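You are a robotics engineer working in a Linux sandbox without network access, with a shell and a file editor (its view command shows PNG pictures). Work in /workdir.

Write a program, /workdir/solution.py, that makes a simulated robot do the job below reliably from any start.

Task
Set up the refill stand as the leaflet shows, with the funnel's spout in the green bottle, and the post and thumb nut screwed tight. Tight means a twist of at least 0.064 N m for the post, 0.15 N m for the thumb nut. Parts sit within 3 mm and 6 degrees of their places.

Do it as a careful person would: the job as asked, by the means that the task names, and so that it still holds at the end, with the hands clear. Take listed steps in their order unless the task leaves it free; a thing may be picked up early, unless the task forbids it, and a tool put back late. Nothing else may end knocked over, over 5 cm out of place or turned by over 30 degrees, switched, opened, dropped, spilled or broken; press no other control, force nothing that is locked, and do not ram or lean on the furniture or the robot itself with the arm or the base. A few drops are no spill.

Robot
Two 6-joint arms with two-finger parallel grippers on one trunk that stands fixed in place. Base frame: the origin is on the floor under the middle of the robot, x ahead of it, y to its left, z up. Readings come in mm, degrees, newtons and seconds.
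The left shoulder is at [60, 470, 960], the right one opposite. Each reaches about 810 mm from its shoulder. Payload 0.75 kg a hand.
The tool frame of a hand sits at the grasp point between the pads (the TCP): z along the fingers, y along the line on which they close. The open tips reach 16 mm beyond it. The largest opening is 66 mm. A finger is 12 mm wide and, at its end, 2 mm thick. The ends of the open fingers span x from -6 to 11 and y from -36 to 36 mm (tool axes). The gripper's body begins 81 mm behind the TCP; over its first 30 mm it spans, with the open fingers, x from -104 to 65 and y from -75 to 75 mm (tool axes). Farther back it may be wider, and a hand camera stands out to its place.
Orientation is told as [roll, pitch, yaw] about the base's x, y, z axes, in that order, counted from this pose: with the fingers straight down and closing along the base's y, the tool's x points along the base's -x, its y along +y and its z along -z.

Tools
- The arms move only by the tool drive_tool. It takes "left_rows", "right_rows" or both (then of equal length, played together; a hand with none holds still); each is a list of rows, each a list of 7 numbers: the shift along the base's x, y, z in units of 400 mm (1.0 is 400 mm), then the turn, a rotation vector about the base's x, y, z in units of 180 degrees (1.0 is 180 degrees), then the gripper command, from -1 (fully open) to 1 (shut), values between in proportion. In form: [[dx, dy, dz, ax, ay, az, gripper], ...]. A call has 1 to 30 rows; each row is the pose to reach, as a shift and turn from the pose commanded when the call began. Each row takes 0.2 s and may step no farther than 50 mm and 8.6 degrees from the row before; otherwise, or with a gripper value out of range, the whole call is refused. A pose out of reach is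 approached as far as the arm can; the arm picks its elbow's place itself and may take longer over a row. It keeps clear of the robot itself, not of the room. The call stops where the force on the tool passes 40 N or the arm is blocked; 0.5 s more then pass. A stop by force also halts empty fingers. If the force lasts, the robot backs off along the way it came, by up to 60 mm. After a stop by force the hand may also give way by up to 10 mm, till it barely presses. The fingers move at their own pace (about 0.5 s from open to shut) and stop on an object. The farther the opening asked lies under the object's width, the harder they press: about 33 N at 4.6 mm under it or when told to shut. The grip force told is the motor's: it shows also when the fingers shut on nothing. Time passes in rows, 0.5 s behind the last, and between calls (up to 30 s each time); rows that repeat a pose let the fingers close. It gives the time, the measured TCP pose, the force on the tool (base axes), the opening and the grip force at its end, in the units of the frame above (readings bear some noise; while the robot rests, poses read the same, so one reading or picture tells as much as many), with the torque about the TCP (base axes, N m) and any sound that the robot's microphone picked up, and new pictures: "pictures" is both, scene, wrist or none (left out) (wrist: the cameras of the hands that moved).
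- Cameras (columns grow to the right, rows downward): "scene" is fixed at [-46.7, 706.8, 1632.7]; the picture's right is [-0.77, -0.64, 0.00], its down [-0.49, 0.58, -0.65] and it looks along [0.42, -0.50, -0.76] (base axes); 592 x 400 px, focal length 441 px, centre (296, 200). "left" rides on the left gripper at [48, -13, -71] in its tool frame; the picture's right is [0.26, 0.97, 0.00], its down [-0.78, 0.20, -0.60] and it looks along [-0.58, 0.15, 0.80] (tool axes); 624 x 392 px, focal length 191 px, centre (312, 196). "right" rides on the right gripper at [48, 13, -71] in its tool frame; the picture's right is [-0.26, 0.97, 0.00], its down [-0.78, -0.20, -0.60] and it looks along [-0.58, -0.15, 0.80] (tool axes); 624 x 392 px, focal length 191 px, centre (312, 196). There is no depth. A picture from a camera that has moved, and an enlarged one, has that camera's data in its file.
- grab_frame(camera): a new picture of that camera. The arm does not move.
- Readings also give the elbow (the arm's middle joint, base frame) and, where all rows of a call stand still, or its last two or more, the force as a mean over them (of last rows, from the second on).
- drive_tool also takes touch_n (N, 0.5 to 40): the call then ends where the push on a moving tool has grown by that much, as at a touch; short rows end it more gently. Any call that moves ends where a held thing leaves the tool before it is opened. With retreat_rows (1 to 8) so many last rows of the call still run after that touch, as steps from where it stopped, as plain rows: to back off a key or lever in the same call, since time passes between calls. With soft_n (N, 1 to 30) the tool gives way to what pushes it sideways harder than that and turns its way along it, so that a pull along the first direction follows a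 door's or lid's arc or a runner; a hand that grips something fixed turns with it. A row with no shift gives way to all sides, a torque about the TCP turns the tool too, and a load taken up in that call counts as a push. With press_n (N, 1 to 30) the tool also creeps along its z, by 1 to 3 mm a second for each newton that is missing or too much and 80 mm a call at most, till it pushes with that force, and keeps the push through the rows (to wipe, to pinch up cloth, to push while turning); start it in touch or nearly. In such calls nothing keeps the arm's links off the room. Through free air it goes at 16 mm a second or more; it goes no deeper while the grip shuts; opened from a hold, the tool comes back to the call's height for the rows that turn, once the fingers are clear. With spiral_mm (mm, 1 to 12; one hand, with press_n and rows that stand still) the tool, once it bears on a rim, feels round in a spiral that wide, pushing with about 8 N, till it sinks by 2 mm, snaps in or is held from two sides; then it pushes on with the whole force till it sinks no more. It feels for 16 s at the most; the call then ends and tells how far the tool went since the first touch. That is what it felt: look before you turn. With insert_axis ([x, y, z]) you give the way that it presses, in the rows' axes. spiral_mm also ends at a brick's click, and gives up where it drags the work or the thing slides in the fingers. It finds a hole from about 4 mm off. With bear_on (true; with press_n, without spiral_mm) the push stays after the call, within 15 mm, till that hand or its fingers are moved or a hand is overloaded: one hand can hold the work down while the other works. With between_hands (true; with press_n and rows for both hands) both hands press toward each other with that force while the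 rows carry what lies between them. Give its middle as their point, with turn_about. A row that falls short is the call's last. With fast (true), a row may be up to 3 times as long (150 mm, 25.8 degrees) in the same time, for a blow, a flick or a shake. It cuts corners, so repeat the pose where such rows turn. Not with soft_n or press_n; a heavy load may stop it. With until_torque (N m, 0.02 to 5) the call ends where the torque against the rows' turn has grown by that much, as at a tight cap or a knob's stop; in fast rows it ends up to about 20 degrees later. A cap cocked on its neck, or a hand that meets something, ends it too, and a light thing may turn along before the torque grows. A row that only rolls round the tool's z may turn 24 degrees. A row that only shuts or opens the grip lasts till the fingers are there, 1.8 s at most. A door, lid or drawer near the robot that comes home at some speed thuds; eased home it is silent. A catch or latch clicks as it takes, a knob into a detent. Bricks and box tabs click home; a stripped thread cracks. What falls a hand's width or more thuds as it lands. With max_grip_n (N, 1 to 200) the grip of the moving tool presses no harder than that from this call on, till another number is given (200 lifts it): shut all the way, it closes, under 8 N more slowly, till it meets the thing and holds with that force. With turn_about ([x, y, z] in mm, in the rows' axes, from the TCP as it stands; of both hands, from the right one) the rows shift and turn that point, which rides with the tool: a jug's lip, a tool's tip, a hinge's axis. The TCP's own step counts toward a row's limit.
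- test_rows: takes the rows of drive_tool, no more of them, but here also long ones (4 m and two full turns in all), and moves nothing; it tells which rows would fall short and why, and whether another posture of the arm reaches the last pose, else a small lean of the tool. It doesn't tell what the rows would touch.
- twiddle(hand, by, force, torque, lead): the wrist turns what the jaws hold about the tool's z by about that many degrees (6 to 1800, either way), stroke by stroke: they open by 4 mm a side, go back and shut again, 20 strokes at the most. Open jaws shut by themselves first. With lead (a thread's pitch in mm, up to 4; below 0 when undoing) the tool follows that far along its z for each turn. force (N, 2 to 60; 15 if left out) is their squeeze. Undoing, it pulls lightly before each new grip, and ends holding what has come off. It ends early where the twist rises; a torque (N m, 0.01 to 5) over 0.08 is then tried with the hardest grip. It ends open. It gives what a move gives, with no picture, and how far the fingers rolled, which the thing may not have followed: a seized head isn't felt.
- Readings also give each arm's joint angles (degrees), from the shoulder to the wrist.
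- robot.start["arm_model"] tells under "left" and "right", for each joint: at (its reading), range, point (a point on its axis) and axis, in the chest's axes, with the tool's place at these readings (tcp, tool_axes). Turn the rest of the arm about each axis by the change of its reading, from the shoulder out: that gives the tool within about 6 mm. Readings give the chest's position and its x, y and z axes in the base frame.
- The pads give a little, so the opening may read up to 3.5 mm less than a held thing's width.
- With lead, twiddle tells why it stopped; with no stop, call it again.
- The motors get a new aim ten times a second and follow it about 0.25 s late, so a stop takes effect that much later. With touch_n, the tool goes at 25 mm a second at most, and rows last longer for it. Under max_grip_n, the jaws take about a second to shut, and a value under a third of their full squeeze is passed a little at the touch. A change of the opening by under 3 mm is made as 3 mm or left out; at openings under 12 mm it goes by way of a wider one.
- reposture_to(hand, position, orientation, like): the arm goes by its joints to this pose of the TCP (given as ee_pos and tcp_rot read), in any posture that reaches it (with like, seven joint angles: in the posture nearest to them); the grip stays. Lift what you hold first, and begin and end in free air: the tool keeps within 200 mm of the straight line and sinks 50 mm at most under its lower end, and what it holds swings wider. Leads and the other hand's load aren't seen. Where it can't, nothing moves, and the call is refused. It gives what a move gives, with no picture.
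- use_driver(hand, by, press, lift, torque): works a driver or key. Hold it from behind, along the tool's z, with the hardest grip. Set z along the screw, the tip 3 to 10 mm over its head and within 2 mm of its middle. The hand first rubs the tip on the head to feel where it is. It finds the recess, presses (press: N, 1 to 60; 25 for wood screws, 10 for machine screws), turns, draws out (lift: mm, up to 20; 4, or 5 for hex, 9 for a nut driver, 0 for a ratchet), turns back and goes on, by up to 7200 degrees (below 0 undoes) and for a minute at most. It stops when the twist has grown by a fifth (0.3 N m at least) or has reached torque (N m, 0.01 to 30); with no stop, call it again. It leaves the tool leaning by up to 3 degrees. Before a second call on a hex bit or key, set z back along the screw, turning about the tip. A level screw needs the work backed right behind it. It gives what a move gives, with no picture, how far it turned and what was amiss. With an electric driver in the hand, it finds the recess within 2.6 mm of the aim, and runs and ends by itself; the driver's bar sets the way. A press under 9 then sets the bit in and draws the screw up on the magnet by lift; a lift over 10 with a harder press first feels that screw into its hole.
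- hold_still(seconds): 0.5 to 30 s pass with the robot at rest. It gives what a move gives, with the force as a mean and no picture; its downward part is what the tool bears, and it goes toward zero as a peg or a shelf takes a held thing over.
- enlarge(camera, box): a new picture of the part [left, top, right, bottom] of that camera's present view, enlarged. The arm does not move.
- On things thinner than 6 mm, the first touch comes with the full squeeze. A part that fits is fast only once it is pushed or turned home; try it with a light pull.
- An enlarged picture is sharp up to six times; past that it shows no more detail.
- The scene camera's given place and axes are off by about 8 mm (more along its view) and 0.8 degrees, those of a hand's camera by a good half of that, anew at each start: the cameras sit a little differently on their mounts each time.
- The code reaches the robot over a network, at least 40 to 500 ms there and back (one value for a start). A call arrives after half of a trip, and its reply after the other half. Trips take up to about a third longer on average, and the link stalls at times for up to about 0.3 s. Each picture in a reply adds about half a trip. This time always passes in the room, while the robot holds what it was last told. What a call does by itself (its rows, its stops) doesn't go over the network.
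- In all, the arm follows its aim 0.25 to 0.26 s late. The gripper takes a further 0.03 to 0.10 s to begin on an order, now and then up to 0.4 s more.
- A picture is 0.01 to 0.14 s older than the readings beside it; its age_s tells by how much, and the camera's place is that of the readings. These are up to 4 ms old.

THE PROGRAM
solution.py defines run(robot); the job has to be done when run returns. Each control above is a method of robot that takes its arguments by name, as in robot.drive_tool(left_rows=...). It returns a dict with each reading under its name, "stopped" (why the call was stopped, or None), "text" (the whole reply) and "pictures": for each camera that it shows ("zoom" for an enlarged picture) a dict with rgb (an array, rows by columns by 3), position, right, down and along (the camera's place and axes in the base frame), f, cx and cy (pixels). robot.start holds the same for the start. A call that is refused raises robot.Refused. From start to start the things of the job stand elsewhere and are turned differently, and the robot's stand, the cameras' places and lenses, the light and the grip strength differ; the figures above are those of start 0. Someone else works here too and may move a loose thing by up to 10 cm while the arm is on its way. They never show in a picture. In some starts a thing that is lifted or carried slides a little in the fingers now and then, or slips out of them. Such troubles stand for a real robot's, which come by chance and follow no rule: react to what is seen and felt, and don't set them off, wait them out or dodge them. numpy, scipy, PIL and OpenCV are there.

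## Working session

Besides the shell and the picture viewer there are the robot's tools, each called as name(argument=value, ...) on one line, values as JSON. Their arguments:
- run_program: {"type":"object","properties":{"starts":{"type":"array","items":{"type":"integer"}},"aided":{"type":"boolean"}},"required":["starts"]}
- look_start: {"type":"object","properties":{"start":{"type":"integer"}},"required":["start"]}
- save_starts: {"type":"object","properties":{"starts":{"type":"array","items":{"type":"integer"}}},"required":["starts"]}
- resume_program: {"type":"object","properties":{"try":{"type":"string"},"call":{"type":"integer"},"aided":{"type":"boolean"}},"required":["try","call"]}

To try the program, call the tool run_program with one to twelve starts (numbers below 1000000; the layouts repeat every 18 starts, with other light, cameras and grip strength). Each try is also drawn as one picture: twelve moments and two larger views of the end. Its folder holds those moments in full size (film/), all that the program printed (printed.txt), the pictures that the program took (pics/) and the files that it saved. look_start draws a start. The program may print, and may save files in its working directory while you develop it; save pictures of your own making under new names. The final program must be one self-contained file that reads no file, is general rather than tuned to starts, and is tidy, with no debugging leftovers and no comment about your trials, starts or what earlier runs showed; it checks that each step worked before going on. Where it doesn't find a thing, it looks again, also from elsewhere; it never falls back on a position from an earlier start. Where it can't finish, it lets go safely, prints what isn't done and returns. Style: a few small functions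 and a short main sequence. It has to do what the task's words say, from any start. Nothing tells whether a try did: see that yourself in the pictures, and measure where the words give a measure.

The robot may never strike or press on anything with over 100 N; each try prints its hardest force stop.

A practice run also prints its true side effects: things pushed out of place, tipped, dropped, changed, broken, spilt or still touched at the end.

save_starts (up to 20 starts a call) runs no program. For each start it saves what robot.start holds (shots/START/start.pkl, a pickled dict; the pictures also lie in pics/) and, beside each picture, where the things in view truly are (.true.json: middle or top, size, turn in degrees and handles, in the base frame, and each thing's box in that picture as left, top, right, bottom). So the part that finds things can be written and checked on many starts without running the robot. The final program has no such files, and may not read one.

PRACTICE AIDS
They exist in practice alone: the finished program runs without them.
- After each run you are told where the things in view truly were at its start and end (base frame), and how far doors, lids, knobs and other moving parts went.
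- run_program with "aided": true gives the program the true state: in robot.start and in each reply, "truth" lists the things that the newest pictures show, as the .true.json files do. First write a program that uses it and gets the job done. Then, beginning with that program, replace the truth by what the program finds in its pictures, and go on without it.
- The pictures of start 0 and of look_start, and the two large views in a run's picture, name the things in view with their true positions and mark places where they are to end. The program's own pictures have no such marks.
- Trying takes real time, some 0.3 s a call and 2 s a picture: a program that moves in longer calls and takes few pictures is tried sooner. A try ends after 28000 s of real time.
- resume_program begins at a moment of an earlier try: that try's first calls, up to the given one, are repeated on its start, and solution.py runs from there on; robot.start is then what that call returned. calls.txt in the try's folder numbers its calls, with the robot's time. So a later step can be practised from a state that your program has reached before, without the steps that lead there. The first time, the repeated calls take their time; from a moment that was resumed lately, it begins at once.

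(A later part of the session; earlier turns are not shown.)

```bash
cd /workdir && cat src/f_find.py src/g_plan.py src/g_push.py
```

```text
# ---------------------------------------------------------------- finding the things

# Mean and spread of log(red / green), log(blue / green) and log(brightness).
TINTS = {'wood': (.37, -.85, 4.5, .055, .2, .3), 'board': (-.11, 0, 4.6, .03, .03, .25),
         'teal': (-.23, -.07, 4.5, .06, .04, .3), 'black': (.02, -.09, 3.5, .08, .08, .3),
         'grey': (0, -.08, 4.25, .04, .04, .22), 'white': (.03, -.14, 4.95, .04, .05, .3),
         'glare': (0, -.03, 5.5, .05, .15, .12), 'red': (.74, -.19, 4.4, .2, .1, .45),
         'yellow': (.19, -.9, 4.8, .055, .35, .5), 'green': (-.45, -.67, 4.1, .15, .17, .4),
         'blue': (-.4, .35, 4.2, .12, .12, .5)}
LOOKS = {'post board': ['board'], 'funnel board': ['board'], 'leaflet': ['white', 'glare'], 'foot': ['teal'],
         'post': ['grey', 'white', 'glare', 'black'], 'sleeve': ['black'], 'cup': ['yellow'], 'bottle': ['green'],
         'ring arm': ['red'], 'thumb nut': ['yellow', 'glare'], 'funnel': ['white', 'glare', 'grey'], 'strainer': ['blue'],
         'lid': ['grey']}
TILTS = {'leaflet': [29], 'post': [0, 90], 'sleeve': [0, 90], 'bottle': [0, 90], 'funnel': [0, 71]}
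YAWS = {'leaflet': range(-30, 31, 3), 'foot': range(0, 360, 6), 'ring arm': range(0, 360, 8),
        **{board: range(-120, -59, 4) for board in BOARDS}}
REGIONS = {'post board': ((240, 560), (-450, -150)), 'funnel board': ((240, 560), (0, 350)),
           'leaflet': ((500, 800), (-150, 400))}
WORKTOP = (190, 680), (-600, 460)


def floor_at(belief, places):
    """The height of the table or of a board under each place."""
    height = np.full(np.shape(places)[:-1], TABLE)
    for board in filter(belief.__contains__, BOARDS):
        height[(np.abs(apply(inv(belief[board]), places)) < SHAPES[board][0][1][1])[..., :2].all(-1)] += BOARD
    return height


def grid(x, y, step):
    return np.mgrid[x[0]:x[1] + 0.1:step, y[0]:y[1] + 0.1:step, 0:1].reshape(3, -1).T


def read(pic, camera, image, points, unseen=0):
    """An image's values where the picture shows these points."""
    uv = pic.pixels(apply(inv(camera), points)).reshape(-1, 2)
    values, shown = np.full((len(uv),) + image.shape[2:], unseen, np.float32), np.nonzero(pic.shows(uv))[0]
    for k in range(0, len(shown), 30000):
        values[shown[k:k + 30000]] = sample(image, uv[None, shown[k:k + 30000]])[0]
    return values.reshape(points.shape[:-1] + image.shape[2:])


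def tint_shares(pic, camera):
    """How likely each pixel is to have each tint. The table and the boards tell the camera's colour cast."""
    r, g, b = np.log(cv2.GaussianBlur(pic.rgb.astype(np.float32), (0, 0), 0.9) + 8).transpose(2, 0, 1)
    x, tints = np.dstack([r - g, b - g, (r + g + b) / 3]), np.array(list(TINTS.values()), np.float32)
    top = read(pic, camera, x, grid((250, 500), (-450, 350), 6) + TABLE * UP)
    for width in (2, 1.5, 1):
        miss = top[:, None] - tints[:2, :3]
        w = np.exp(-0.5 * ((miss / tints[:2, 3:] / width) ** 2).sum(2))[..., None] / tints[:2, 3:] ** 2
        cast = (w * miss).sum((0, 1)) / (w.sum((0, 1)) + 10 / tints[1, 3:] ** 2)
        x, top = x - cast, top - cast
    like = np.array([np.exp(-0.5 * (((x - t[:3]) / t[3:]) ** 2).sum(2)) for t in tints])
    return dict(zip(TINTS, like / (like.sum(0) + 0.02)))


class Clues:
    """What a wide picture tells of one thing: where its colour is, and where edges are."""

    def __init__(self, belief, pic, name):
        self.belief, self.pic, self.name, self.camera = belief, pic, name, belief.camera(pic)[0]
        pic.shares = pic.shares or tint_shares(pic, self.camera)
        size = np.ptp(SKIN[name], axis=0).max()
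        self.step, blur = 3 + size / 35, 1 + size / 140
        self.blinds = {n: T for n, T in belief.world().items() if n != 'leaflet' and name in GRIPS}
        self.colour = sum(pic.shares[t] for t in LOOKS[name])
        self.blob = self.colour * (1 - 0.7 * cv2.blur(self.colour, (int(size * 2),) * 2))
        soft = cv2.GaussianBlur(pic.soft, (0, 0), blur)
        gv, gu = np.gradient(3 * soft - 2 * soft.mean(2, keepdims=True), axis=(0, 1))
        doubled = np.dstack([(gu * gu - gv * gv).mean(2), 2 * (gu * gv).mean(2)])
        strength = norm(doubled, axis=2, keepdims=True) + 1e-6
        self.edges = doubled / strength * np.minimum(np.sqrt(strength) * blur / 7, 1)

    def at(self, image, points, unseen=0):
        return read(self.pic, self.camera, image, points, unseen)

    def places(self, tilt):
        """Where, over the table and before the leaflet, the thing's middle may be."""
        places, eye, shares = grid(*REGIONS.get(self.name, WORKTOP), self.step), self.camera[:3, 3], self.pic.shares
        height = (SKIN[self.name] @ ry(tilt).T)[:, 2]
        places[:, 2] = TABLE
        if self.name not in REGIONS:
            places[:, 2] = floor_at(self.belief, places)
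            top = cv2.blur(shares['wood'] + shares['board'] + shares['teal'], (61, 61))
            places = places[self.at(top, places, 1) > 0.2] + UP * (height.mean() - height.min())
            places = places[self.at(cv2.dilate(self.blob, np.ones((11, 11))), places) > 0.25]
            if 'leaflet' in self.belief:
                return places[first_hit('leaflet', self.belief['leaflet'], eye, places - eye) > 1.03]
            return places
        return places + UP * (height.mean() - height.min())

    def guesses(self):
        """Poses in which the thing would cover most of its colour."""
        middle, out = SKIN[self.name].mean(0), []
        body, sign = SKIN[self.name][np.linspace(0, len(SKIN[self.name]) - 1, 50).astype(int)], np.ones(50)
        if self.name == 'leaflet':
            body = np.array(list(itertools.product([0], np.linspace(-228, 228, 16), (-18, 14, 50))))
            sign = np.where((np.abs(body[:, 1]) < 210) & (body[:, 2] > 0), 1., -1.)
        for tilt in TILTS.get(self.name, [0]):
            places, found = self.places(tilt), []
            yaws = YAWS.get(self.name, range(0, 360, 12) if tilt else [0])
            for R in (rz(yaw) @ ry(tilt) for yaw in yaws if len(places)):
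                cover = self.at(self.blob, places[:, None] + (body - middle) @ R.T, 0.15) @ sign
                for _ in range(2 if len(yaws) > 1 else 10):
                    k = cover.argmax()
                    found.append((cover[k], pose(places[k] - R @ middle, R)))
                    cover[norm(places - places[k], axis=1) < 25] = 0
            out += [T for cover, T in sorted(found, key=lambda f: -f[0])[:40] if cover > 0.5 * max(f[0] for f in found)]
        return out

    def support(self, T, shifts):
        """The sum of how well edges and colour bear out the thing's edges, for each shift of T; and their weight."""
        e, normal = visible_edges(self.pic, self.camera, self.name, {**self.blinds, self.name: T})
        weight, outline = 0.4 + 0.6 * e[:, 9], e[e[:, 9] > 0]
        doubled = np.c_[normal[:, 0] ** 2 - normal[:, 1] ** 2, 2 * normal.prod(1)] * weight[:, None]
        hair = outline[:, 6:9] / norm(outline[:, 6:9], axis=1, keepdims=True) * self.step / 1.5
        inside, outside = (self.at(self.colour, apply(T, outline[:, :3] + d) + shifts) for d in (-hair, hair))
        along = (self.at(self.edges, apply(T, e[:, :3]) + shifts) * doubled).sum((1, 2))
        return 0.6 * along + 0.4 * (inside * (1 - 0.6 * outside)).mean(1) * weight.sum() if len(outline) else 0 * along, weight.sum()


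def rank(belief, pics, name):
    """The poses that the pictures suggest for a thing, with their scores, the likeliest first."""
    clues, ranked = [Clues(belief, pic, name) for pic in pics], []
    span = -3 * clues[0].step, 3 * clues[0].step
    shifts, guesses = grid(span, span, clues[0].step / 2)[:, None], []
    for T in (T for c in clues for T in c.guesses()):
        if all(np.abs(between(T, G) / [8, 8, 8, 1, 1, 1]).max() > 1 for G in guesses):
            guesses.append(T)
            votes = [c.support(T, shifts) for c in clues]
            score = sum(v[0] for v in votes) / (sum(v[1] for v in votes) + 10)
            ranked.append((score.max(), shift(T, shifts[score.argmax(), 0])))
    return sorted(ranked, key=lambda r: -r[0])


def rest_spread(belief, name, T):
    """How far a thing may be off a guess: little in height and lean where it stands on a level floor."""
    skin = apply(T, SKIN[name])
    around = skin + 6 * (skin - skin.mean(0)) / norm(skin - skin.mean(0), axis=1, keepdims=True)
    if name in BOARDS or T[2, 2] > 0.99 and not np.ptp(floor_at(belief, around)):
        return [30, 30, 0.3, 0.3, 0.3, 8]
    return [30, 30, 3, 8, 8, 8]


def overlaps(belief, name):
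    """Whether a part would take up the room of another thing."""
    others = np.vstack([apply(T, SKIN[n]) for n, T in belief.world().items() if n != name])
    others = others[others[:, 2] > TABLE + BOARD + 3]
    return (cKDTree(others).query(apply(belief[name], SKIN[name]))[0] < 4.5).mean() > 0.3


def find(belief, pics, name, hints=()):
    """Searches the pictures for a thing, at the hinted poses first, and puts it into the belief if it is found."""
    belief.anchor.pop(name, None)
    start, best = belief.state(), (0.5, None)
    for T in hints:
        belief.put(name, T, [1.5, 1.5, 2, 1.5, 1.5, 3])
        share = fit(belief, pics, [name]).get(name, 0)
        note('hint', name, share)
        if share > SURE:
            return True
        belief.restore(start)
    ranked = rank(belief, pics, name)
    for score, T in ranked[:4]:
        if score > max(0.33, 0.85 * ranked[0][0]):
            belief.put(name, T, rest_spread(belief, name, T))
            share = fit(belief, pics, [name], 3 + np.ptp(SKIN[name], axis=0).max() / 50).get(name, 0)
            if share * min(1, 0.5 + score) > best[0] and not (name in GRIPS and overlaps(belief, name)):
                best = share * min(1, 0.5 + score), belief.state()
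            belief.restore(start)
    belief.restore(best[1] or start)
    note('find', name, np.array([r[0] for r in ranked[:4]]), round(best[0], 2))
    return best[1] is not None


# ---------------------------------------------------------------- planning grasps and ways

# For each part: the heights at which it may be held, each with its width there.
GRIPS = {'post': [(133, 12), (105, 12)], 'sleeve': [(106, 22), (85, 22)], 'cup': [(18, 58)],
         'bottle': [(68, 38), (52, 38)], 'ring arm': [(21, 28)], 'thumb nut': [(10.5, 28)], 'funnel': [(78, 58)],
         'strainer': [(19, 58)], 'lid': [(23, 18)]}
LEANS = 0, 10, -10, 20, -20, 30, -30, 45, -45, 60, -60, 75, -75, 90, -90
AZIMUTHS = range(0, 360, 15)
HULLS = [ConvexHull(h).equations for h in FINGER + PALM]
BEYOND = np.vstack([grid((-180, 180), (150, 300), 12) + z * UP for z in (20, 50, 80)])
PLATFORM = grid((100, 180), (-700, 700), 20) + 836 * UP
SWEEP = surface([lathe((25, 150), (42, 184), (62, 196), (66, 230), (82, 244), (117, 259), (117, 312), (55, 315),
                       (55, 400))], 12)


class Scene:
    """What a hand has to keep clear of, as points; the things named are left out."""

    def __init__(self, belief, *without, extra=()):
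        self.world = {n: T for n, T in belief.world().items() if n not in without}
        skins = [apply(T, SKIN[n]) for n, T in self.world.items()]
        points = np.vstack([apply(self.world['post board'], BEYOND), PLATFORM, *skins, *extra])
        self.points = points[points[:, 2] > TABLE + BOARD + 2]
        self.tree = cKDTree(self.points)
        self.boards = [(inv(self.world[b]), SHAPES[b][0][1][1, :2]) for b in BOARDS]

    def above_floor(self, points):
        over = sum((np.abs(apply(T, points)[:, :2]) < half + 4).all(1) for T, half in self.boards)
        return (points[:, 2] - TABLE - BOARD * over).min()

    def hand(self, T, gap):
        """The hand's clearance; its body is given a wider berth than its fingers."""
        fingers = np.vstack([(h + [0, gap / 2, 0]) * [1, side, 1] for h in FINGER for side in (-1, 1)])
        clear = min(self.above_floor(apply(T, fingers)) + 2, self.above_floor(apply(T, np.vstack(PALM))) - 6)
        if clear < 0:
            return clear
        p = apply(inv(T), self.points)
        p = p[(p[:, 2] < 45) & (np.abs(p[:, 1]) < 105) & (p[:, 0] < 95) & (p[:, 0] > -180)]
        p[:, 1] = np.abs(p[:, 1])
        for k, planes in enumerate(HULLS):
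            offset, berth = (gap / 2, 0) if k < len(FINGER) else (0, 4)
            clear = min(clear, (planes[:, :3] @ p.T + (planes[:, 3] - planes[:, 1] * offset)[:, None]).max(0).min(initial=99) - berth)
        return clear

    def thing(self, name, T):
        points = apply(T, SKIN[name][::2])
        return min(self.tree.query(points, distance_upper_bound=40)[0].min() - 2, self.above_floor(points))


def opening(width):
    return min(66, width + 22)


def hold(height, azimuth, tilt):
    """The tool's pose in the frame of a part that it holds at this height."""
    R = aim(azimuth, tilt)
    return pose(height * UP - R @ [2.5, 0, 8], R)


def backed(T, distance):
    return shift(T, -distance * T[:3, 2])


def strain(belief, side, poses):
    """How awkward these poses are for an arm; infinite if one is out of its reach."""
    room = min(leeway(belief.motors_for(side, T)) for T in poses)
    return np.inf if room < 0 else max(0, 14 - room) ** 2 / 30


def stance(belief, sides, scene, tool, lift, gap):
    """For each arm, what it costs to come to this pose with the fingers open and to rise from it by lift."""
    if tool[2, 2] > 0.2:
        return np.full(len(sides), np.inf)
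    poses = [tool, backed(tool, 50), shift(tool, lift * UP), backed(tool, 20)]
    reach, clear = np.array([strain(belief, side, poses[:3]) for side in sides]), 99
    for T in poses if reach.min() < np.inf else []:
        clear = min(clear, scene.hand(T, gap))
        if clear < 1.5:
            return reach + np.inf
    return reach + 30 / clear


def rise(name):
    """How far a part is lifted to get it clear."""
    return 65 if name in ('post', 'funnel') else 30


Plan = collections.namedtuple('Plan', 'cost side grasp width')


def plan_move(belief, name, start, seat):
    """The easiest way for one hand to take a part from start and lower it into a seat; or None."""
    goal, sides, best = seat.pose(belief), list(SHOULDER), Plan(np.inf, None, None, None)
    ends = [(Scene(belief, name, extra=[apply(T, SKIN[name])]), T, lift)
            for T, lift in ((start, rise(name)), (goal, seat.drop + 15))]
    for tilt, (k, (height, width)) in itertools.product(LEANS, enumerate(GRIPS[name])):
        base, grasps, cost = abs(tilt) / 12 + 2 * k + 2 * (tilt < 0), [hold(height, a, tilt) for a in AZIMUTHS], 0
        if base + 6 < best.cost:
            pick, place = (np.array([stance(belief, sides, scene, T @ G, lift, opening(width)) for G in grasps])
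                           for scene, T, lift in ends)
            cost = base + pick + (place if name == 'ring arm' else place.min(0))
            a, s = np.unravel_index(cost.argmin(), cost.shape)
            if cost.min() < best.cost:
                best = Plan(cost.min(), sides[s], grasps[a], width)
    return best if best.side else None


def plan_place(arm, seat):
    """The easiest pose of the tool, in the seat's frame, that has the held part in the seat."""
    belief, name = arm.belief, arm.held
    goal, grasp = seat.pose(belief), inv(belief[name]) @ arm.tool
    scene = Scene(belief, name, extra=[apply(goal, SKIN[name])])
    options = [pose(R=rz(a)) @ grasp for a in ([0] if name == 'ring arm' else range(0, 360, 5))]
    costs = [stance(belief, [arm.side], scene, goal @ G, seat.drop + 15, opening(arm.gap))[0] for G in options]
    note('place', min(costs))
    if min(costs) == np.inf:
        raise Trouble('the %s cannot be set down as it is held' % name)
    return options[int(np.argmin(costs))]


def plan_steady(belief, side):
    """The easiest pose, in the ring arm's frame, for holding the ring while the other hand turns the thumb nut."""
    scene = Scene(belief, extra=[apply(belief['post'], SWEEP)])
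    options = [shift(hold(5, a, tilt), [RECESS - STUD, 0, 0]) for a in AZIMUTHS for tilt in (-45, -55, -65, 75, 90)]
    costs = [stance(belief, [side], scene, belief['ring arm'] @ G, 0, 66)[0] + 3 * abs(G[0, 1]) for G in options]
    note('steady', min(costs))
    if min(costs) == np.inf:
        raise Trouble('the ring cannot be held')
    return options[int(np.argmin(costs))]


def plan_twist(belief, side, name):
    """The pose, in a threaded part's frame, in which the last joint is on its axis and in the middle of its range."""
    options = [pose((GRIPS[name][0][0] + 8.5) * UP, aim(a)) for a in AZIMUTHS]
    return min(options, key=lambda G: abs(belief.motors_for(side, belief[name] @ G)[5]))


def plan_views(belief, side, place):
    """Poses from which a hand's camera sees a place from up to three sides."""
    scene, poses = Scene(belief), []
    for azimuth in bearing(place - SHOULDER[side]) + np.array([-40, 0, 40]):
        for distance, tilt in itertools.product((260, 330, 400), (-15, -35, 5)):
            R = aim(azimuth, tilt)
            T = pose(place - R @ (distance * ry(-47)[:, 2] + belief.mount[side][:3, 3]), R)
            if strain(belief, side, [T]) < 3 and scene.hand(T, 66) > 25 and T[2, 3] > TABLE + 150:
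                poses.append(T)
                break
    return poses


def joint_steps(a, b):
    n = int(np.abs((b - a) / [4, 4, 4, 7, 7, 8]).max()) + 1
    return [a + (b - a) * (i + 1) / n for i in range(n)]


def plan_way(arm, T, extra=()):
    """Motor angles that take the hand, and what it holds, well clear of everything to T."""
    belief, side = arm.belief, arm.side
    scene, goal = Scene(belief, arm.held, extra=extra), belief.motors_for(side, T)
    errors, carried = belief.x[belief.slot[side]], arm.held and inv(arm.tool) @ belief[arm.held]

    def clear(q):
        tool = true_tool(side, q, errors)[0]
        return min(scene.hand(tool, arm.gap), scene.thing(arm.held, tool @ carried) if arm.held else 99)

    def raised(T, height, inward):
        toward = (SHOULDER[side] - T[:3, 3]) * [1, 1, 0]
        return belief.motors_for(side, shift(T, height * UP + inward * toward / norm(toward)))

    wanted, best = min(22, clear(arm.q) - 1, clear(goal) - 1), (-np.inf, None)
    halfway = true_tool(side, (arm.q + goal) / 2, errors)[0]
    top = max(arm.tool[2, 3], T[2, 3])
    routes = [[]]
    for height, inward in itertools.product((0, 35, 70, 110, 160, 220), (0, 50, 120)):
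        ends = [raised(P, top + height - P[2, 3], inward) for P in (arm.tool, halfway, T)]
        routes += [ends[:1], ends[1:2], ends[2:], ends[::2], ends]
    for via in routes:
        if all(leeway(q) > -3 for q in via):
            stops = [arm.q, *via, goal]
            path, least = [q for a, b in zip(stops, stops[1:]) for q in joint_steps(a, b)], np.inf
            for q in path:
                least = min(least, clear(q))
                if least <= best[0]:
                    break
            best = max(best, (least, path), key=lambda b: b[0])
            if least >= wanted:
                break
    if best[0] < min(wanted, 4):
        raise Trouble('no clear way for the %s hand' % side)
    return best[1]


# ---------------------------------------------------------------- planning where the foot is pushed

# Places on the foot's sides, each with its inward direction; the lengths of a push; how hard the foot is to turn.
SIDES = np.array([[(x, 50 * s, 0), (0, -s, 0)] for x in (-66, -30, 0, 30, 66) for s in (-1, 1)]
                 + [[(85 * s, y, 0), (-s, 0, 0)] for y in (-30, 0, 30) for s in (-1, 1)], float)
LENGTHS = np.array([12, 24, 36, 50, 65])
GYRATION = 95.
STANDOFF = 9


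def pushed(place, direction, length):
    """The foot's pose, in its own frame, after a finger has pushed a place on its side this far."""
    R = np.eye(3)
    for _ in range(4):
        R = rz(np.degrees(length / 4 * np.cross(R @ place, direction)[2] / (GYRATION ** 2 + place @ place))) @ R
    return pose(place + direction * length - R @ place, R)


PUSHED = np.array([[pushed(*side, length) for length in LENGTHS] for side in SIDES])


def foot_gaps(feet, points):
    """How far the foot, in each of these poses, is from each of the points as seen from above."""
    local = (points[:, :2] - feet[..., None, :2, 3]) @ feet[..., :2, :2]
    out = np.abs(local) - SHAPES['foot'][0][1][1, :2]
    return norm(np.maximum(out, 0), axis=-1) + np.minimum(out.max(-1), 0)


def awkwardness(feet, margin=0):
    """How far the foot is from where the right hand can screw and the left hand can serve the recess and the ring."""
    stud, recess = (feet[..., :2, 3] + x * feet[..., :2, 0] for x in (STUD, RECESS))
    yaw = np.degrees(np.arctan2(feet[..., 1, 0], feet[..., 0, 0]))
    excess = [1.5 * (np.abs(wrap(yaw - 112)) - 75), norm(stud - SHOULDER['right'][:2], axis=-1) - 530,
              norm(recess - SHOULDER['left'][:2], axis=-1) - 685, 245 - recess[..., 0]]
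    return np.maximum(np.array(excess) + margin, 0).sum(0)


def shadow(belief, names):
    """Points that cover these things as seen from above."""
    points = np.vstack([apply(belief[n], SKIN[n]) for n in names if n in belief] + [np.full((1, 3), 1e4)])
    return np.unique((points * [1, 1, 0] / 6).round(), axis=0) * 6


def push_series(belief, barred=()):
    """A short series of pushes, each a (side, length), that gets the foot as near to a handy place as may be."""
    foot, loose, boards = belief['foot'], shadow(belief, [*GRIPS, 'leaflet']), shadow(belief, BOARDS)
    front = min(boards[:, 0].min() - 30, shadow(belief, ['foot'])[:, 0].min() - 12)
    walls = np.vstack([loose, boards, grid((front, front), (-400, 300), 12)])
    crowd, room = cKDTree(loose[:, :2]), min(10, foot_gaps(foot, walls).min() - 1)
    beam, best = [(foot, [])], (2 * awkwardness(foot) + 60 * (awkwardness(foot) > 0), [])
    for depth in range(1, 11):
        options, cells = [], {}
        for T, series in beam if best[0] > 10 * depth else []:
            feet, finger = T @ PUSHED, apply(T, SIDES[:, 0] - 14 * SIDES[:, 1])[:, :2]
            gaps = foot_gaps(feet, walls[foot_gaps(T, walls) < 90]).min(-1, initial=99)
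            reach = np.min([norm(finger - s[:2], axis=1) for s in SHOULDER.values()], axis=0)
            usable = (crowd.query(finger)[0] > 16) & (reach < 660) & (finger[:, 0] > 205)
            usable[list(barred) if depth == 1 else []] = False
            cost = 2 * awkwardness(feet, 10) + 60 * (awkwardness(feet) > 0) + 0.6 * np.maximum(0, 22 - gaps) + 10 * depth
            allowed = np.nonzero((np.minimum.accumulate(gaps, axis=1) > room) & usable[:, None])
            options += [(cost[k, n], feet[k, n], series + [(k, LENGTHS[n])]) for k, n in zip(*allowed)]
        for cost, T, series in sorted(options, key=lambda o: o[0]):
            if len(cells) < 30:
                cells.setdefault((*(T[:2, 3] // 18), bearing(T[:, 0]) // 7), (T, series))
                best = min(best, (cost, series))
        beam = list(cells.values())
    return best[1]


def plan_push(belief, place, direction, length):
    """The easiest pose of a hand, in the foot's frame, from which it pushes this place with shut fingers; or None."""
    foot, scene, best = belief['foot'], Scene(belief, 'foot'), Plan(np.inf, None, None, None)
    for tilt, azimuth in itertools.product((0, 12, -12, 25, 38), AZIMUTHS):
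        R = aim(azimuth, tilt)
        finger = np.vstack([FINGER[0][:4] * [1, s, 1] + d for s in (-1, 1) for d in (0, [0, 4.5, -10])]) @ R.T
        tip = place - direction * (STANDOFF + (finger @ direction).max()) - R[:, 2] * 16 * (1 - np.abs(direction))
        start = pose([tip[0], tip[1], 8.5 - finger[:, 2].min()], R)
        cost = abs(tilt) / 6 + 4 * max(0, -R[:, 2] @ direction)
        for way in (0, (STANDOFF + length) / 2, STANDOFF + length):
            if np.min(cost) < best.cost:
                cost = cost + stance(belief, list(SHOULDER), scene, foot @ shift(start, way * direction), 50, 0) / 3
        if np.min(cost) < best.cost:
            best = Plan(cost.min(), list(SHOULDER)[cost.argmin()], start, 0)
    return best if best.side else None
```

```bash
cd /workdir && cat src/h_job.py; cat devlog.py; cat tools/build.py tools/lg.py tools/looks.py tools/sub.py
```

```text
# ---------------------------------------------------------------- the job

class Seat(collections.namedtuple('Seat', 'mate local drop')):
    """A place on another thing, and how far a part sinks into it from the first touch."""

    def pose(self, belief):
        return belief[self.mate] @ self.local

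    def raised(self, height):
        return Seat(self.mate, shift(self.local, height * UP), self.drop - height)


SEATS = {name: Seat(mate, pose([x, 0, z]), drop) for name, mate, x, z, drop in [
    ('post', 'foot', STUD, 16, 14), ('sleeve', 'foot', STUD, 16, 166), ('cup', 'foot', RECESS, 10.5, 6),
    ('bottle', 'cup', 0, 4, 20), ('ring arm', 'foot', STUD, 134, 48), ('thumb nut', 'foot', STUD, 164, 18),
    ('funnel', 'ring arm', RECESS - STUD, -39.7, 50), ('strainer', 'funnel', 0, 73.7, 10), ('lid', 'strainer', 0, 15, 6)]}
HOLDERS = {'post': Seat('post board', pose([-45, 65, BOARD]), 45), 'funnel': Seat('funnel board', pose([55, 60, 14]), 48)}
# For each threaded part: the length of its thread and the twist that it is given, in N m.
THREADS = {'post': (4, 0.14), 'thumb nut': (7, 0.26)}
OWN = {'right': ['post board', 'foot', 'post', 'sleeve', 'ring arm', 'thumb nut'],
       'left': ['funnel board', 'leaflet', 'cup', 'bottle', 'strainer', 'funnel', 'lid']}
VIEWS = {'right': [(260, -300, 0, 0), (330, -310, 0, 12), (290, -130, 20, 8), (250, -400, -15, 5), (400, -200, 10, 10)],
         'left': [(260, 200, 0, 0), (330, 210, 0, 12), (290, 70, -20, 8), (250, 300, 15, 5), (400, 130, -10, 10)]}


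def parking(side):
    return pose([240, 0.95 * SHOULDER[side][1], 1070], aim(0))


def overview(side):
    return [pose([x, y, 1040], aim(azimuth, tilt)) for x, y, azimuth, tilt in VIEWS[side]]


class Job:
    def __init__(self, robot):
        self.belief, self.done = Belief(), []
        self.arms = {side: Arm(robot, self.belief, side) for side in SHOULDER}

    # ---- looking

    def use(self, side):
        """Gives an arm, with the other one out of its way."""
        for arm in self.arms.values():
            if arm.side != side and norm(arm.tool[:3, 3] - parking(arm.side)[:3, 3]) > 60:
                arm.travel(parking(arm.side))
        return self.arms[side]

    def views(self, side, poses):
        arm, pics = self.use(side), []
        if not arm.held:
            arm.fingers(66)
        for T in poses:
            arm.travel(T)
            arm.calibrate()
            pics += arm.pictures()
        return pics

    def survey(self):
        belief, pics = self.belief, {}
        belief.anchor.clear()
        for side in ('left', 'right'):
            pics[side], board = self.views(side, overview(side)[:3]), OWN[side][0]
            if not find(belief, pics[side][:2], board):
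                pics[side] += self.views(side, overview(side)[3:])
                if not find(belief, pics[side], board):
                    raise Trouble('the %s is not found' % board)
            observe(belief, pics[side][2:], [board])
        find(belief, pics['right'], 'foot')
        for side in pics:
            observe(belief, pics[side], list(belief.anchor))
        for side in pics:
            for name in OWN[side]:
                if name not in belief:
                    find(belief, pics[side], name, self.hints(name))
        for side in pics:
            missing = [name for name in OWN[side] if name not in belief]
            pics[side] += self.views(side, overview(side)[3:]) if missing else []
            for name in missing:
                find(belief, pics[side], name, self.hints(name))

    def hints(self, name):
        """The seats in which a part may be sitting."""
        seats = [HOLDERS.get(name), SEATS.get(name) if len(self.done) and name == self.next_part() else None]
        return [seat.pose(self.belief) for seat in seats if seat and seat.mate in self.belief]

    def next_part(self):
        return next((name for name in SEATS if name not in self.done), None)

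    def review(self, name):
        """Looks round where a thing was, then from afar, and finds anew whatever is not where it was."""
        belief = self.belief
        place = middle(belief, name) if name in belief else belief[OWN['right' if name in OWN['right'] else 'left'][0]][:3, 3]
        sides = sorted(SHOULDER, key=lambda side: norm(place - SHOULDER[side]))
        for side, poses in [(sides[0], plan_views(belief, sides[0], place))] + [(s, overview(s)[::2]) for s in sides]:
            pics = self.views(side, poses)
            belief.age(side)
            scores = observe(belief, pics, [n for n in belief.anchor if n != 'leaflet'])
            note('review', name, scores)
            for n in ['foot'] + [n for n in SEATS if n not in self.done]:
                if scores.get(n, n != name) < SURE:
                    find(belief, pics, n, self.hints(n))
            if name in belief and 'foot' in belief:
                return
        raise Trouble('the %s is not found' % name)

    def see(self, arm, name, place=None):
        """Looks, and insists that the thing is about where it is believed to be."""
        belief = self.belief
        if arm.held:
            belief.loosen(arm.held, [1, .3, 1, .5, 2, .5])
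        size = 8 + norm(np.ptp(SKIN[name], axis=0)) / 2.4
        score = arm.look((middle(belief, name), size) if place is None else (place, 45)).get(name, 0)
        if score < SURE:
            before = belief.state()
            belief.loosen(name, [8, 1, 8, 3, 12, 3] if name == arm.held else [8, 8, .5, .5, .5, 6])
            again = observe(belief, arm.pics, [name]).get(name, 0)
            note('again', name, again)
            if again < max(LIKE, score + 0.05):
                belief.restore(before)
                if score < LIKE:
                    raise Trouble('the %s is not where it was' % name, name)

    def offset(self, name, seat):
        """A part's pose in the frame of a seat."""
        return inv(seat.pose(self.belief)) @ self.belief[name]

    def sits(self, name, seat):
        T = self.offset(name, seat)
        note('sits', name, T[:3, 3], angle(T[:3, 2], UP), bearing(T[:, 0]))
        return norm(T[:2, 3]) < 2.5 and abs(T[2, 3]) < 2.8 and angle(T[:3, 2], UP) < 5

    # ---- the foot

    def push(self, side, length):
        """Pushes the foot with the shut fingers; false if no hand can get there."""
        belief, (place, direction) = self.belief, SIDES[side]
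        plan = plan_push(belief, place, direction, length)
        if not plan:
            return False
        arm, start = self.use(plan.side), plan.grasp
        arm.fingers(0)
        arm.travel(shift(belief['foot'] @ start, 45 * UP))
        for height in (20, 0):
            self.see(arm, 'foot')
            arm.reach(shift(belief['foot'] @ start, height * UP), 2)
        foot = belief['foot']
        gone = arm.shove(foot @ start, foot[:3, :3] @ direction, STANDOFF + length) - STANDOFF
        arm.line(shift(arm.tool, 55 * UP), mm=15)
        belief.move('foot', foot @ pushed(place, direction, max(gone, 0)))
        note('pushed', side, length, gone, belief['foot'][:3, 3], bearing(belief['foot'][:, 0]))
        belief.loosen('foot', [6, 6, .1, .1, .1, 5])
        self.see(arm, 'foot')
        note('   seen', belief['foot'][:3, 3], bearing(belief['foot'][:, 0]))
        return True

    def place_foot(self):
        """Frees the foot of parts that touch it, and brings it to where both hands can work on it."""
        belief, barred = self.belief, []
        if 'foot' not in belief:
            self.review('foot')
        for name in GRIPS:
            if name in belief and foot_gaps(belief['foot'], shadow(belief, [name])).min() < 8:
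                self.set_aside(name)
        for _ in range(30):
            series = push_series(belief, barred)
            if not series:
                break
            barred = [] if self.push(*series[0]) else barred + [series[0][0]]

    # ---- moving parts

    def approach(self, arm, name, grasp, width, extra=()):
        """Brings the open fingers round a thing, looking twice on the way."""
        arm.fingers(opening(width))
        arm.travel(backed(self.belief[name] @ grasp, 50), extra)
        for back in (22, 0):
            self.see(arm, name)
            arm.reach(backed(self.belief[name] @ grasp, back), 1.2)

    def pick(self, name, plan):
        belief, arm = self.belief, self.use(plan.side)
        self.approach(arm, name, plan.grasp, plan.width)
        T = belief[name]
        if not -4.5 < arm.squeeze(GRIP) - plan.width < 2.5:
            raise Trouble('the %s is not gripped' % name, name)
        off = (inv(arm.tool) @ T @ plan.grasp)[1, 3]
        belief.put(name, shift(T, -off * arm.tool[:3, 1]), [2, 2, 1.5, 2, 3, 2], arm.side)
        arm.held, arm.width = name, plan.width
        arm.must(arm.line(shift(arm.tool, rise(name) * UP), mm=10))
        self.see(arm, name)
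        note('in hand', (inv(arm.tool) @ belief[name])[:3, 3], (inv(arm.tool) @ belief[name])[:3, 2], arm.gap)
        return arm

    def over(self, arm, seat, height):
        """The tool's pose that has the held part upright at this height over a seat."""
        T = self.offset(arm.held, seat)
        R = np.eye(3) if arm.held == 'ring arm' else swing(T[:3, 2], UP) @ T[:3, :3]
        return seat.pose(self.belief) @ pose(height * UP, R) @ inv(self.belief[arm.held]) @ arm.tool

    def insert(self, arm, seat):
        """Lines the held part up over a seat and lowers it; where it stops short, lifts it a little and tries anew."""
        belief, name = self.belief, arm.held

        def height():
            return self.offset(name, seat)[2, 3]

        def look():
            self.see(arm, name, apply(seat.pose(belief), seat.drop * UP))

        if norm(self.offset(name, seat)[:2, 3]) > 6 or height() > seat.drop + 40:
            arm.travel(seat.raised(seat.drop + 22).pose(belief) @ plan_place(arm, seat))
        look()
        for _ in range(5):
            level = min(height(), seat.drop)
            arm.must(arm.line(self.over(arm, seat, level + 7), mm=6, free=level == seat.drop))
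            look()
            miss = arm.settle((inv(arm.tool) @ belief[name])[:3, 3], apply(seat.pose(belief), (level + 3) * UP))
            note('lined up', miss, self.offset(name, seat)[:3, 3], angle(self.offset(name, seat)[:3, 2], UP))
            last = np.inf
            while 0.5 < height() < last - 1.2:
                last = height()
                target = apply(seat.pose(belief), max(last - 14, -7) * UP)
                arm.must(arm.line(shift(arm.tool, target - belief[name][:3, 3]), mm=7, free=False))
                note('down', self.offset(name, seat)[:3, 3], arm.reply[arm.side + '_force'])
            belief.loosen(name, np.ones(6))
            look()
            note('seen', self.offset(name, seat)[:3, 3], angle(self.offset(name, seat)[:3, 2], UP))
            if height() < max(2.5, min(5, seat.drop / 3)):
                return
        raise Trouble('the %s does not go in' % name, name)

    def release(self, arm, parent):
        name, T = arm.held, self.belief[arm.held]
        arm.ease()
        arm.fingers(opening(arm.width))
        arm.held = None
        self.belief.put(name, T, [1.5, 1.5, 2, 1.5, 1.5, 2], parent)
        arm.line(backed(arm.tool, 50), mm=12)
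        self.see(arm, name)

    def spots(self, name):
        """Free seats on the table and the boards, the handiest first."""
        belief, out = self.belief, [HOLDERS[name]] if name in HOLDERS else []
        places = grid((max(240, shadow(belief, BOARDS)[:, 0].min()), 480), (-350, 350), 15)
        rim = places[:, None] + [rz(a)[:, 0] * (np.abs(SKIN[name][:, 0]).max() + 10) for a in range(0, 360, 30)]
        places[:, 2] = floor_at(belief, places)
        tubes = [seat.pose(belief)[:3, 3] for seat in HOLDERS.values()]
        others = np.vstack([shadow(belief, [n for n in belief.anchor if n not in (name, *BOARDS)]), *tubes])
        room = cKDTree(others[:, :2]).query(places[:, :2])[0] - np.abs(SKIN[name][:, 0]).max()
        score = np.minimum(room, 70) - norm(places - belief[name][:3, 3], axis=1) / 12
        score[(np.ptp(floor_at(belief, rim), axis=1) > 0) | (room < 15)] = -np.inf
        while len(out) < 6 and score.max() > -np.inf and name not in HOLDERS:
            place = places[score.argmax()]
            out.append(Seat('post board', inv(belief['post board']) @ pose(place), 3))
            score[norm(places - place, axis=1) < 60] = -np.inf
        return out

    def set_aside(self, name, then=None):
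        """Stands a part upright on a free spot, from which it can be brought to the seat then."""
        belief = self.belief
        for spot in self.spots(name):
            plan = plan_move(belief, name, belief[name], spot)
            note('aside', spot.pose(belief)[:3, 3], plan and plan[:2])
            if plan and (then is None or plan_move(belief, name, spot.pose(belief), then)):
                arm = self.pick(name, plan)
                self.insert(arm, spot)
                return self.release(arm, None)
        raise Trouble('no hand can take the %s' % name, name)

    def fetch(self, name, seat):
        """Gives an arm that holds the part so that it can go into the seat."""
        for arm in self.arms.values():
            if arm.held == name:
                return arm
        plan = plan_move(self.belief, name, self.belief[name], seat)
        if not plan:
            self.set_aside(name, seat)
            plan = plan_move(self.belief, name, self.belief[name], seat)
        if not plan:
            raise Trouble('no hand can bring the %s to its place' % name, name)
        note('plan', name, plan[:2], angle(plan.grasp[:3, 2], -UP))
        return self.pick(name, plan)

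    def mount(self, name):
        seat = SEATS[name].raised(THREADS.get(name, [0])[0])
        if name not in self.belief:
            self.review(name)
        if any(arm.held for arm in self.arms.values()) or not self.sits(name, seat):
            arm = self.fetch(name, seat)
            self.insert(arm, seat)
            self.release(arm, 'foot')
            if not self.sits(name, seat):
                raise Trouble('the %s does not sit right' % name, name)
        self.belief.put(name, self.belief[name], [.5, .5, .5, .5, .5, 1], 'foot')

    # ---- screwing

    def ring_miss(self):
        """How far the ring is beside the line from the post to the recess."""
        return apply(self.offset('ring arm', SEATS['ring arm']), [RECESS - STUD, 0, 0])[1]

    def centre_ring(self, helper):
        belief = self.belief
        belief.loosen('ring arm', [0, 0, .1, .5, .5, 1.5])
        helper.look((apply(belief['foot'], [RECESS, 0, 110]), 55))
        note('ring miss', self.ring_miss())
        if abs(self.ring_miss()) > 0.8:
            helper.settle(np.zeros(3), helper.tool[:3, 3] - self.ring_miss() * belief['foot'][:3, 1], 0.6, 3)

    def regrip(self, arm, name, roll, left, helper):
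        """Opens, turns the wrist back, and grips again right on the axis, with left mm of thread to go."""
        belief, (height, width) = self.belief, GRIPS[name][0]
        arm.fingers(width + 14)
        arm.roll(roll)
        belief.loosen('foot', [2, 2, .05, .05, .05, 1.5])
        belief.loosen(name, [0, 0, 1 if helper else 0.2, 0, 0, 0])
        if helper:
            self.centre_ring(helper)
        self.see(arm, 'foot', apply(SEATS[name].pose(belief), height * UP))
        miss = arm.settle(8 * UP, apply(SEATS[name].pose(belief), (height + left + 0.5) * UP), 0.6, 4)
        note('regrip', miss, self.offset(name, SEATS[name])[:3, 3])
        if abs(arm.squeeze(200) - width + 1) > 2.5:
            raise Trouble('the %s is not gripped' % name, name)

    def screw(self, name):
        belief, seat, (length, twist) = self.belief, SEATS[name], THREADS[name]
        arm, helper, (height, width) = self.use('right'), self.arms['left'] if name != 'post' else None, GRIPS[name][0]
        left = np.clip(self.offset(name, seat)[2, 3], 0, length) if helper else length
        belief.put(name, seat.raised(left).pose(belief), [.3, .3, 1, .5, .5, 1], 'foot')
        self.approach(arm, name, plan_twist(belief, arm.side, name), width)
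        if helper:
            self.approach(helper, 'ring arm', plan_steady(belief, helper.side), 46, [apply(belief['post'], SWEEP)])
            if abs(helper.squeeze(8) - 45) > 4:
                raise Trouble('the ring is not gripped', 'ring arm')
        home = seat.pose(belief)[:3, 3]
        for _ in range(length + 5):
            self.regrip(arm, name, -150, left, helper)
            creep = (seat.pose(belief)[:3, 3] - home) * [1, 1, 0]
            free = arm.roll(150, -UP - creep * min(0.6, 4 / (norm(creep) + 1e-6)), until_torque=0.4 * twist)
            note('stroke', free, arm.q[5], creep, arm.reply['right_moment'])
            if not free:
                break
            belief.move(name, shift(belief[name], -min(left, 1) * UP))
            left = max(0, left - 1)
        self.regrip(arm, name, -30, 0, helper)
        reached = arm.tighten(twist)
        arm.fingers(opening(width))
        belief.loosen('foot', [2, 2, .05, .05, .05, 1.5])
        if helper:
            helper.fingers(66)
            helper.line(backed(helper.tool, 50), mm=12)
            belief.loosen('ring arm', [0, 0, .1, .5, .5, 1.5])
            self.see(helper, 'ring arm')
            helper.travel(parking(helper.side), [apply(belief['post'], SWEEP)])
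            note('ring miss', self.ring_miss())
        else:
            belief.put(name, seat.pose(belief), [.3, .3, .3, .3, .3, 1], 'foot')
        arm.line(backed(arm.tool, 50), mm=12)
        self.see(arm, 'foot')
        if reached < 0.7 * twist or not self.sits(name, seat):
            raise Trouble('the %s is not tight' % name, name)

    # ---- coping

    def free_hands(self):
        """Notes what has left the fingers, and draws the empty hands back."""
        belief = self.belief
        for arm in self.arms.values():
            arm.pause()
            if arm.held and abs(arm.gap - arm.width + 1) > 4:
                T = belief[arm.held]
                belief.put(arm.held, pose([T[0, 3], T[1, 3], TABLE + BOARD]), [20, 20, 3, 8, 8, 8])
                arm.held = None
            if not arm.held:
                arm.fingers(min(66, arm.gap + 16))
            if arm.held or arm.tool[2, 3] < 1000:
                arm.line(shift(arm.tool, 15 * UP) if arm.held else backed(arm.tool, 45), mm=12)

    def attempt(self, step, *args):
        """Does a step; after a trouble, looks again and repeats it."""
        lost = None
        for tries in range(6):
            try:
                if tries:
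                    self.free_hands()
                    if lost and not any(arm.held for arm in self.arms.values()):
                        self.review(lost)
                return step(*args)
            except Trouble as trouble:
                print('Trying again: %s.' % trouble.args[0])
                note('TROUBLE', trouble.args)
                lost = trouble.args[1] if len(trouble.args) > 1 else lost or (args or [None])[0]
        raise Trouble('it keeps going wrong')


def run(robot):
    job = Job(robot)
    try:
        job.attempt(job.survey)
        job.attempt(job.place_foot)
        for name in SEATS:
            job.attempt(job.mount, name)
            job.done.append(name)
            if name in THREADS:
                job.attempt(job.screw, name)
        job.use(None)
        print('The refill stand is set up.')
    except Trouble:
        print('Not done:', ', '.join(name for name in SEATS if name not in job.done))
import pickle, time as _time
np.set_printoptions(precision=2, suppress=True, linewidth=200)
_SH={'stand foot':'foot','spacer sleeve':'sleeve','ring arm':'ring arm','bottle cup':'cup','refill bottle':'bottle','funnel lid':'lid','thumb nut':'thumb nut','post board':'post board','funnel board':'funnel board','funnel':'funnel','post':'post','strainer':'strainer'}
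_LOG=open('log.txt','w');_T0=_time.time();_NOW=[0.,0];_TRUTH={};_LOOKS=[]
def _fmt(w):
    if isinstance(w,dict): return '{'+' '.join('%s:%.2f'%(k.replace(' board','B').replace(' ',''),v) for k,v in w.items())+'}'
    if isinstance(w,(float,np.floating)): return '%.2f'%w
    return str(w)
def note(*words):
    print('[%d %.0fs %.0fr]'%(_NOW[1],_NOW[0],_time.time()-_T0),*map(_fmt,words),file=_LOG,flush=True)
class Spy:
    def __init__(self,robot): self.r=robot;self.start=robot.start;self.Refused=robot.Refused
    def __getattr__(self,n):
        f=getattr(self.r,n)
        def g(**k):
            r=f(**k);_NOW[1]+=1;_NOW[0]=r.get('time',_NOW[0])
            for t in r.get('truth') or []:
                if t['name'] in _SH and 'size' in t: _TRUTH[_SH[t['name']]]=dict(t,at=_NOW[1])
            if r.get('stopped') and 'torque grew' not in r['stopped']: note('STOPPED',n,r['stopped'])
            for line in r['text'].split('\n'):
                if 'sound' in line or 'heard' in line: note('SOUND',line)
            pass
            return r
        return g
def _draw(pic,cam,world):
    im=pic.rgb.copy()
    for n in world:
        e,_=visible_edges(pic,cam,n,world)
        for uv,o in zip(pic.pixels(apply(inv(cam)@world[n],e[:,:3])),e[:,9]):
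            cv2.circle(im,tuple((uv*16).round().astype(int).tolist()),9,(255,0,255) if o else (0,255,255),-1,cv2.LINE_AA,4)
    return im
_look=Arm.look
def _spylook(self,*spots,**k):
    before=self.belief.state()
    sc=_look(self,*spots,**k);n=_NOW[1]
    note('look',self.side,sc)
    cam=self.belief.camera(self.pics[0])[0]
    pickle.dump(dict(pics=[dict(rgb=cv2.imencode('.png',p.rgb,[16,1])[1],f=p.f,cx=p.centre[0]+.5,cy=p.centre[1]+.5) for p in self.pics],side=self.side,q=self.q,gap=self.gap,before=before,after=self.belief.state(),motors=dict(self.belief.motors),mount=self.belief.mount,truth=dict(_TRUTH)),open('look%04d.pkl'%n,'wb'))
    return sc
Arm.look=_spylook
def compare(B,*names):
    for n in names or list(B.anchor):
        if n in _TRUTH and n in B:
            t=_TRUTH[n];T=B[n];mid=(SKIN[n].max(0)+SKIN[n].min(0))/2
            note('   ',n,'err',apply(T,mid)-t['centre'],'tilt %.1f/%s'%(angle(T[:3,2],UP),t['tilt']),'yaw %.1f/%s'%(bearing(T[:,0]),t['yaw']),t['centre'],'@',t['at'])
def status(a,*w):
    r=a.reply;note(*w,'tool',a.tool[:3,3],'gap',a.gap,'F',r[a.side+'_force'],'M',r[a.side+'_moment'],'grip',r[a.side+'_grasp_force'])
_views=Job.views
def _spyviews(self,side,which):
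    pics=_views(self,side,which)
    pickle.dump(dict(pics=[dict(rgb=cv2.imencode('.png',p.rgb,[16,1])[1],f=p.f,cx=p.centre[0]+.5,cy=p.centre[1]+.5,q=p.motors) for p in pics],side=side,gap=self.arms[side].gap,state=self.belief.state(),motors=dict(self.belief.motors),mount=self.belief.mount,truth=dict(_TRUTH)),open('views%04d.pkl'%_NOW[1],'wb'))
    return pics
Job.views=_spyviews
def checkpoint(J,label):
    J.arms['left'].robot.hold_still(seconds=.5)
    st=dict(belief=J.belief.__dict__,arms={s:{k:v for k,v in a.__dict__.items() if k not in('robot','belief','pics','reply')} for s,a in J.arms.items()},job={k:v for k,v in J.__dict__.items() if k not in('belief','arms')},call=_NOW[1])
    pickle.dump(st,open('state%04d.pkl'%_NOW[1],'wb'));note('CHECKPOINT',label,_NOW[1])
def revive(robot,blob):
    import base64,zlib
    st=pickle.loads(zlib.decompress(base64.b64decode(blob)));J=Job.__new__(Job);J.__dict__.update(st['job']);_NOW[1]=st['call']
    J.belief=Belief();J.belief.__dict__.update(st['belief']);J.arms={}
    for s,d in st['arms'].items():
        a=J.arms[s]=Arm.__new__(Arm);a.__dict__.update(d);a.robot=robot;a.belief=J.belief;a.reply=robot.start
    return J
_attempt=Job.attempt
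def _spyattempt(self,step,*args):
    key=(step.__name__,)+args
    if key in self.__dict__.setdefault('past',[]):
        if args and step.__name__=='mount' and args[0] in self.done: self.done.remove(args[0])
        return
    note('STEP',*key)
    r=_attempt(self,step,*args);self.past.append(key)
    compare(self.belief,*(args+('foot',) if key[0]!='survey' else ()));checkpoint(self,' '.join(key));return r
Job.attempt=_spyattempt
_free=Job.free_hands
def _spyfree(self):
    compare(self.belief,*[n for n in self.belief.world() if n not in self.done and n in _TRUTH and norm(apply(self.belief[n],(SKIN[n].max(0)+SKIN[n].min(0))/2)-_TRUTH[n]['centre'])>12]or['foot'])
    checkpoint(self,'trouble');_free(self)
Job.free_hands=_spyfree
_run=run;_Job=Job
def run(robot):
    global Job
    robot=Spy(robot)
    if 'BLOB' in globals():
        J=revive(robot,BLOB)
        if 'experiment' in globals(): return experiment(J)
        Job=lambda r:J
    try: _run(robot)
    finally: note('END cpu',_time.process_time())
import sys,glob,base64,zlib
src=''.join(open(f).read() for f in sorted(glob.glob('/workdir/src/*.py'))).rstrip()+'\n'
for f in sys.argv[1:]:
    if f.endswith('.pkl'): src+='\nBLOB=%r\n'%base64.b64encode(zlib.compress(open('/workdir/'+f,'rb').read()))
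    else: src+='\n\n'+open('/workdir/'+f).read()
open('/workdir/solution.py','w').write(src)
import sys,glob,re
d=glob.glob('/workdir/runs/%s*'%sys.argv[1].replace(':','_start'))
d=[x for x in d if ':' not in sys.argv[1] or x.endswith('_start'+sys.argv[1].split(':')[1])][0]
a,b=(int(v) for v in (sys.argv[2:4] or (0,99999)));pat=sys.argv[4] if len(sys.argv)>4 else '.';neg=pat.startswith('!')
for l in open(d+'/log.txt'):
    m=re.match(r'\[(\d+) \d+s \d+r\] *(.*)',l)
    if m and a<=int(m[1])<=b and bool(re.search(pat.lstrip('!'),m[2]))!=neg:
        t=re.sub(r'np\.\w+\(([^)]*)\)',r'\1',m[2]);t=re.sub(r'(\d\.\d\d)\d+',r'\1',t);t=re.sub(r'(\d\d\.\d)\d',r'\1',t);t=re.sub(r' +',' ',t).replace('[ ','[').replace(' ]',']').replace('.0,',',').replace('.0]',']').replace(':0.',':.')
        print(m[1],t[:190])
import sys;sys.path.insert(0,'/workdir')
from dev import *
# usage: looks.py rundir call[:which] ...   (which: w wide, z zoom)
run=sys.argv[1];ims=[]
for a in sys.argv[2:]:
    n,_,w=a.partition(':');B,pics,d=load_look(run,int(n))
    for p in ([pics[0]] if w=='w' else pics[1:] if w=='z' else pics):
        im=draw(p,B.camera(p)[0],B.world(),1);cv2.putText(im,n,(5,20),0,.7,(255,255,255),2);ims.append(im)
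if len(ims)>4: ims=[cv2.resize(i,None,fx=.8,fy=.8,interpolation=cv2.INTER_AREA) for i in ims]
save('/workdir/v/a.png',ims,2 if len(ims)<=4 else 3)
def sub(f,a,b,n=1):
    f=f if '/' in f or f.endswith('.py') else [g for g in __import__('glob').glob('/workdir/src/%s*'%f)][0]
    s=open(f).read();assert a in s,(f,a);open(f,'w').write(s.replace(a,b,n))
```

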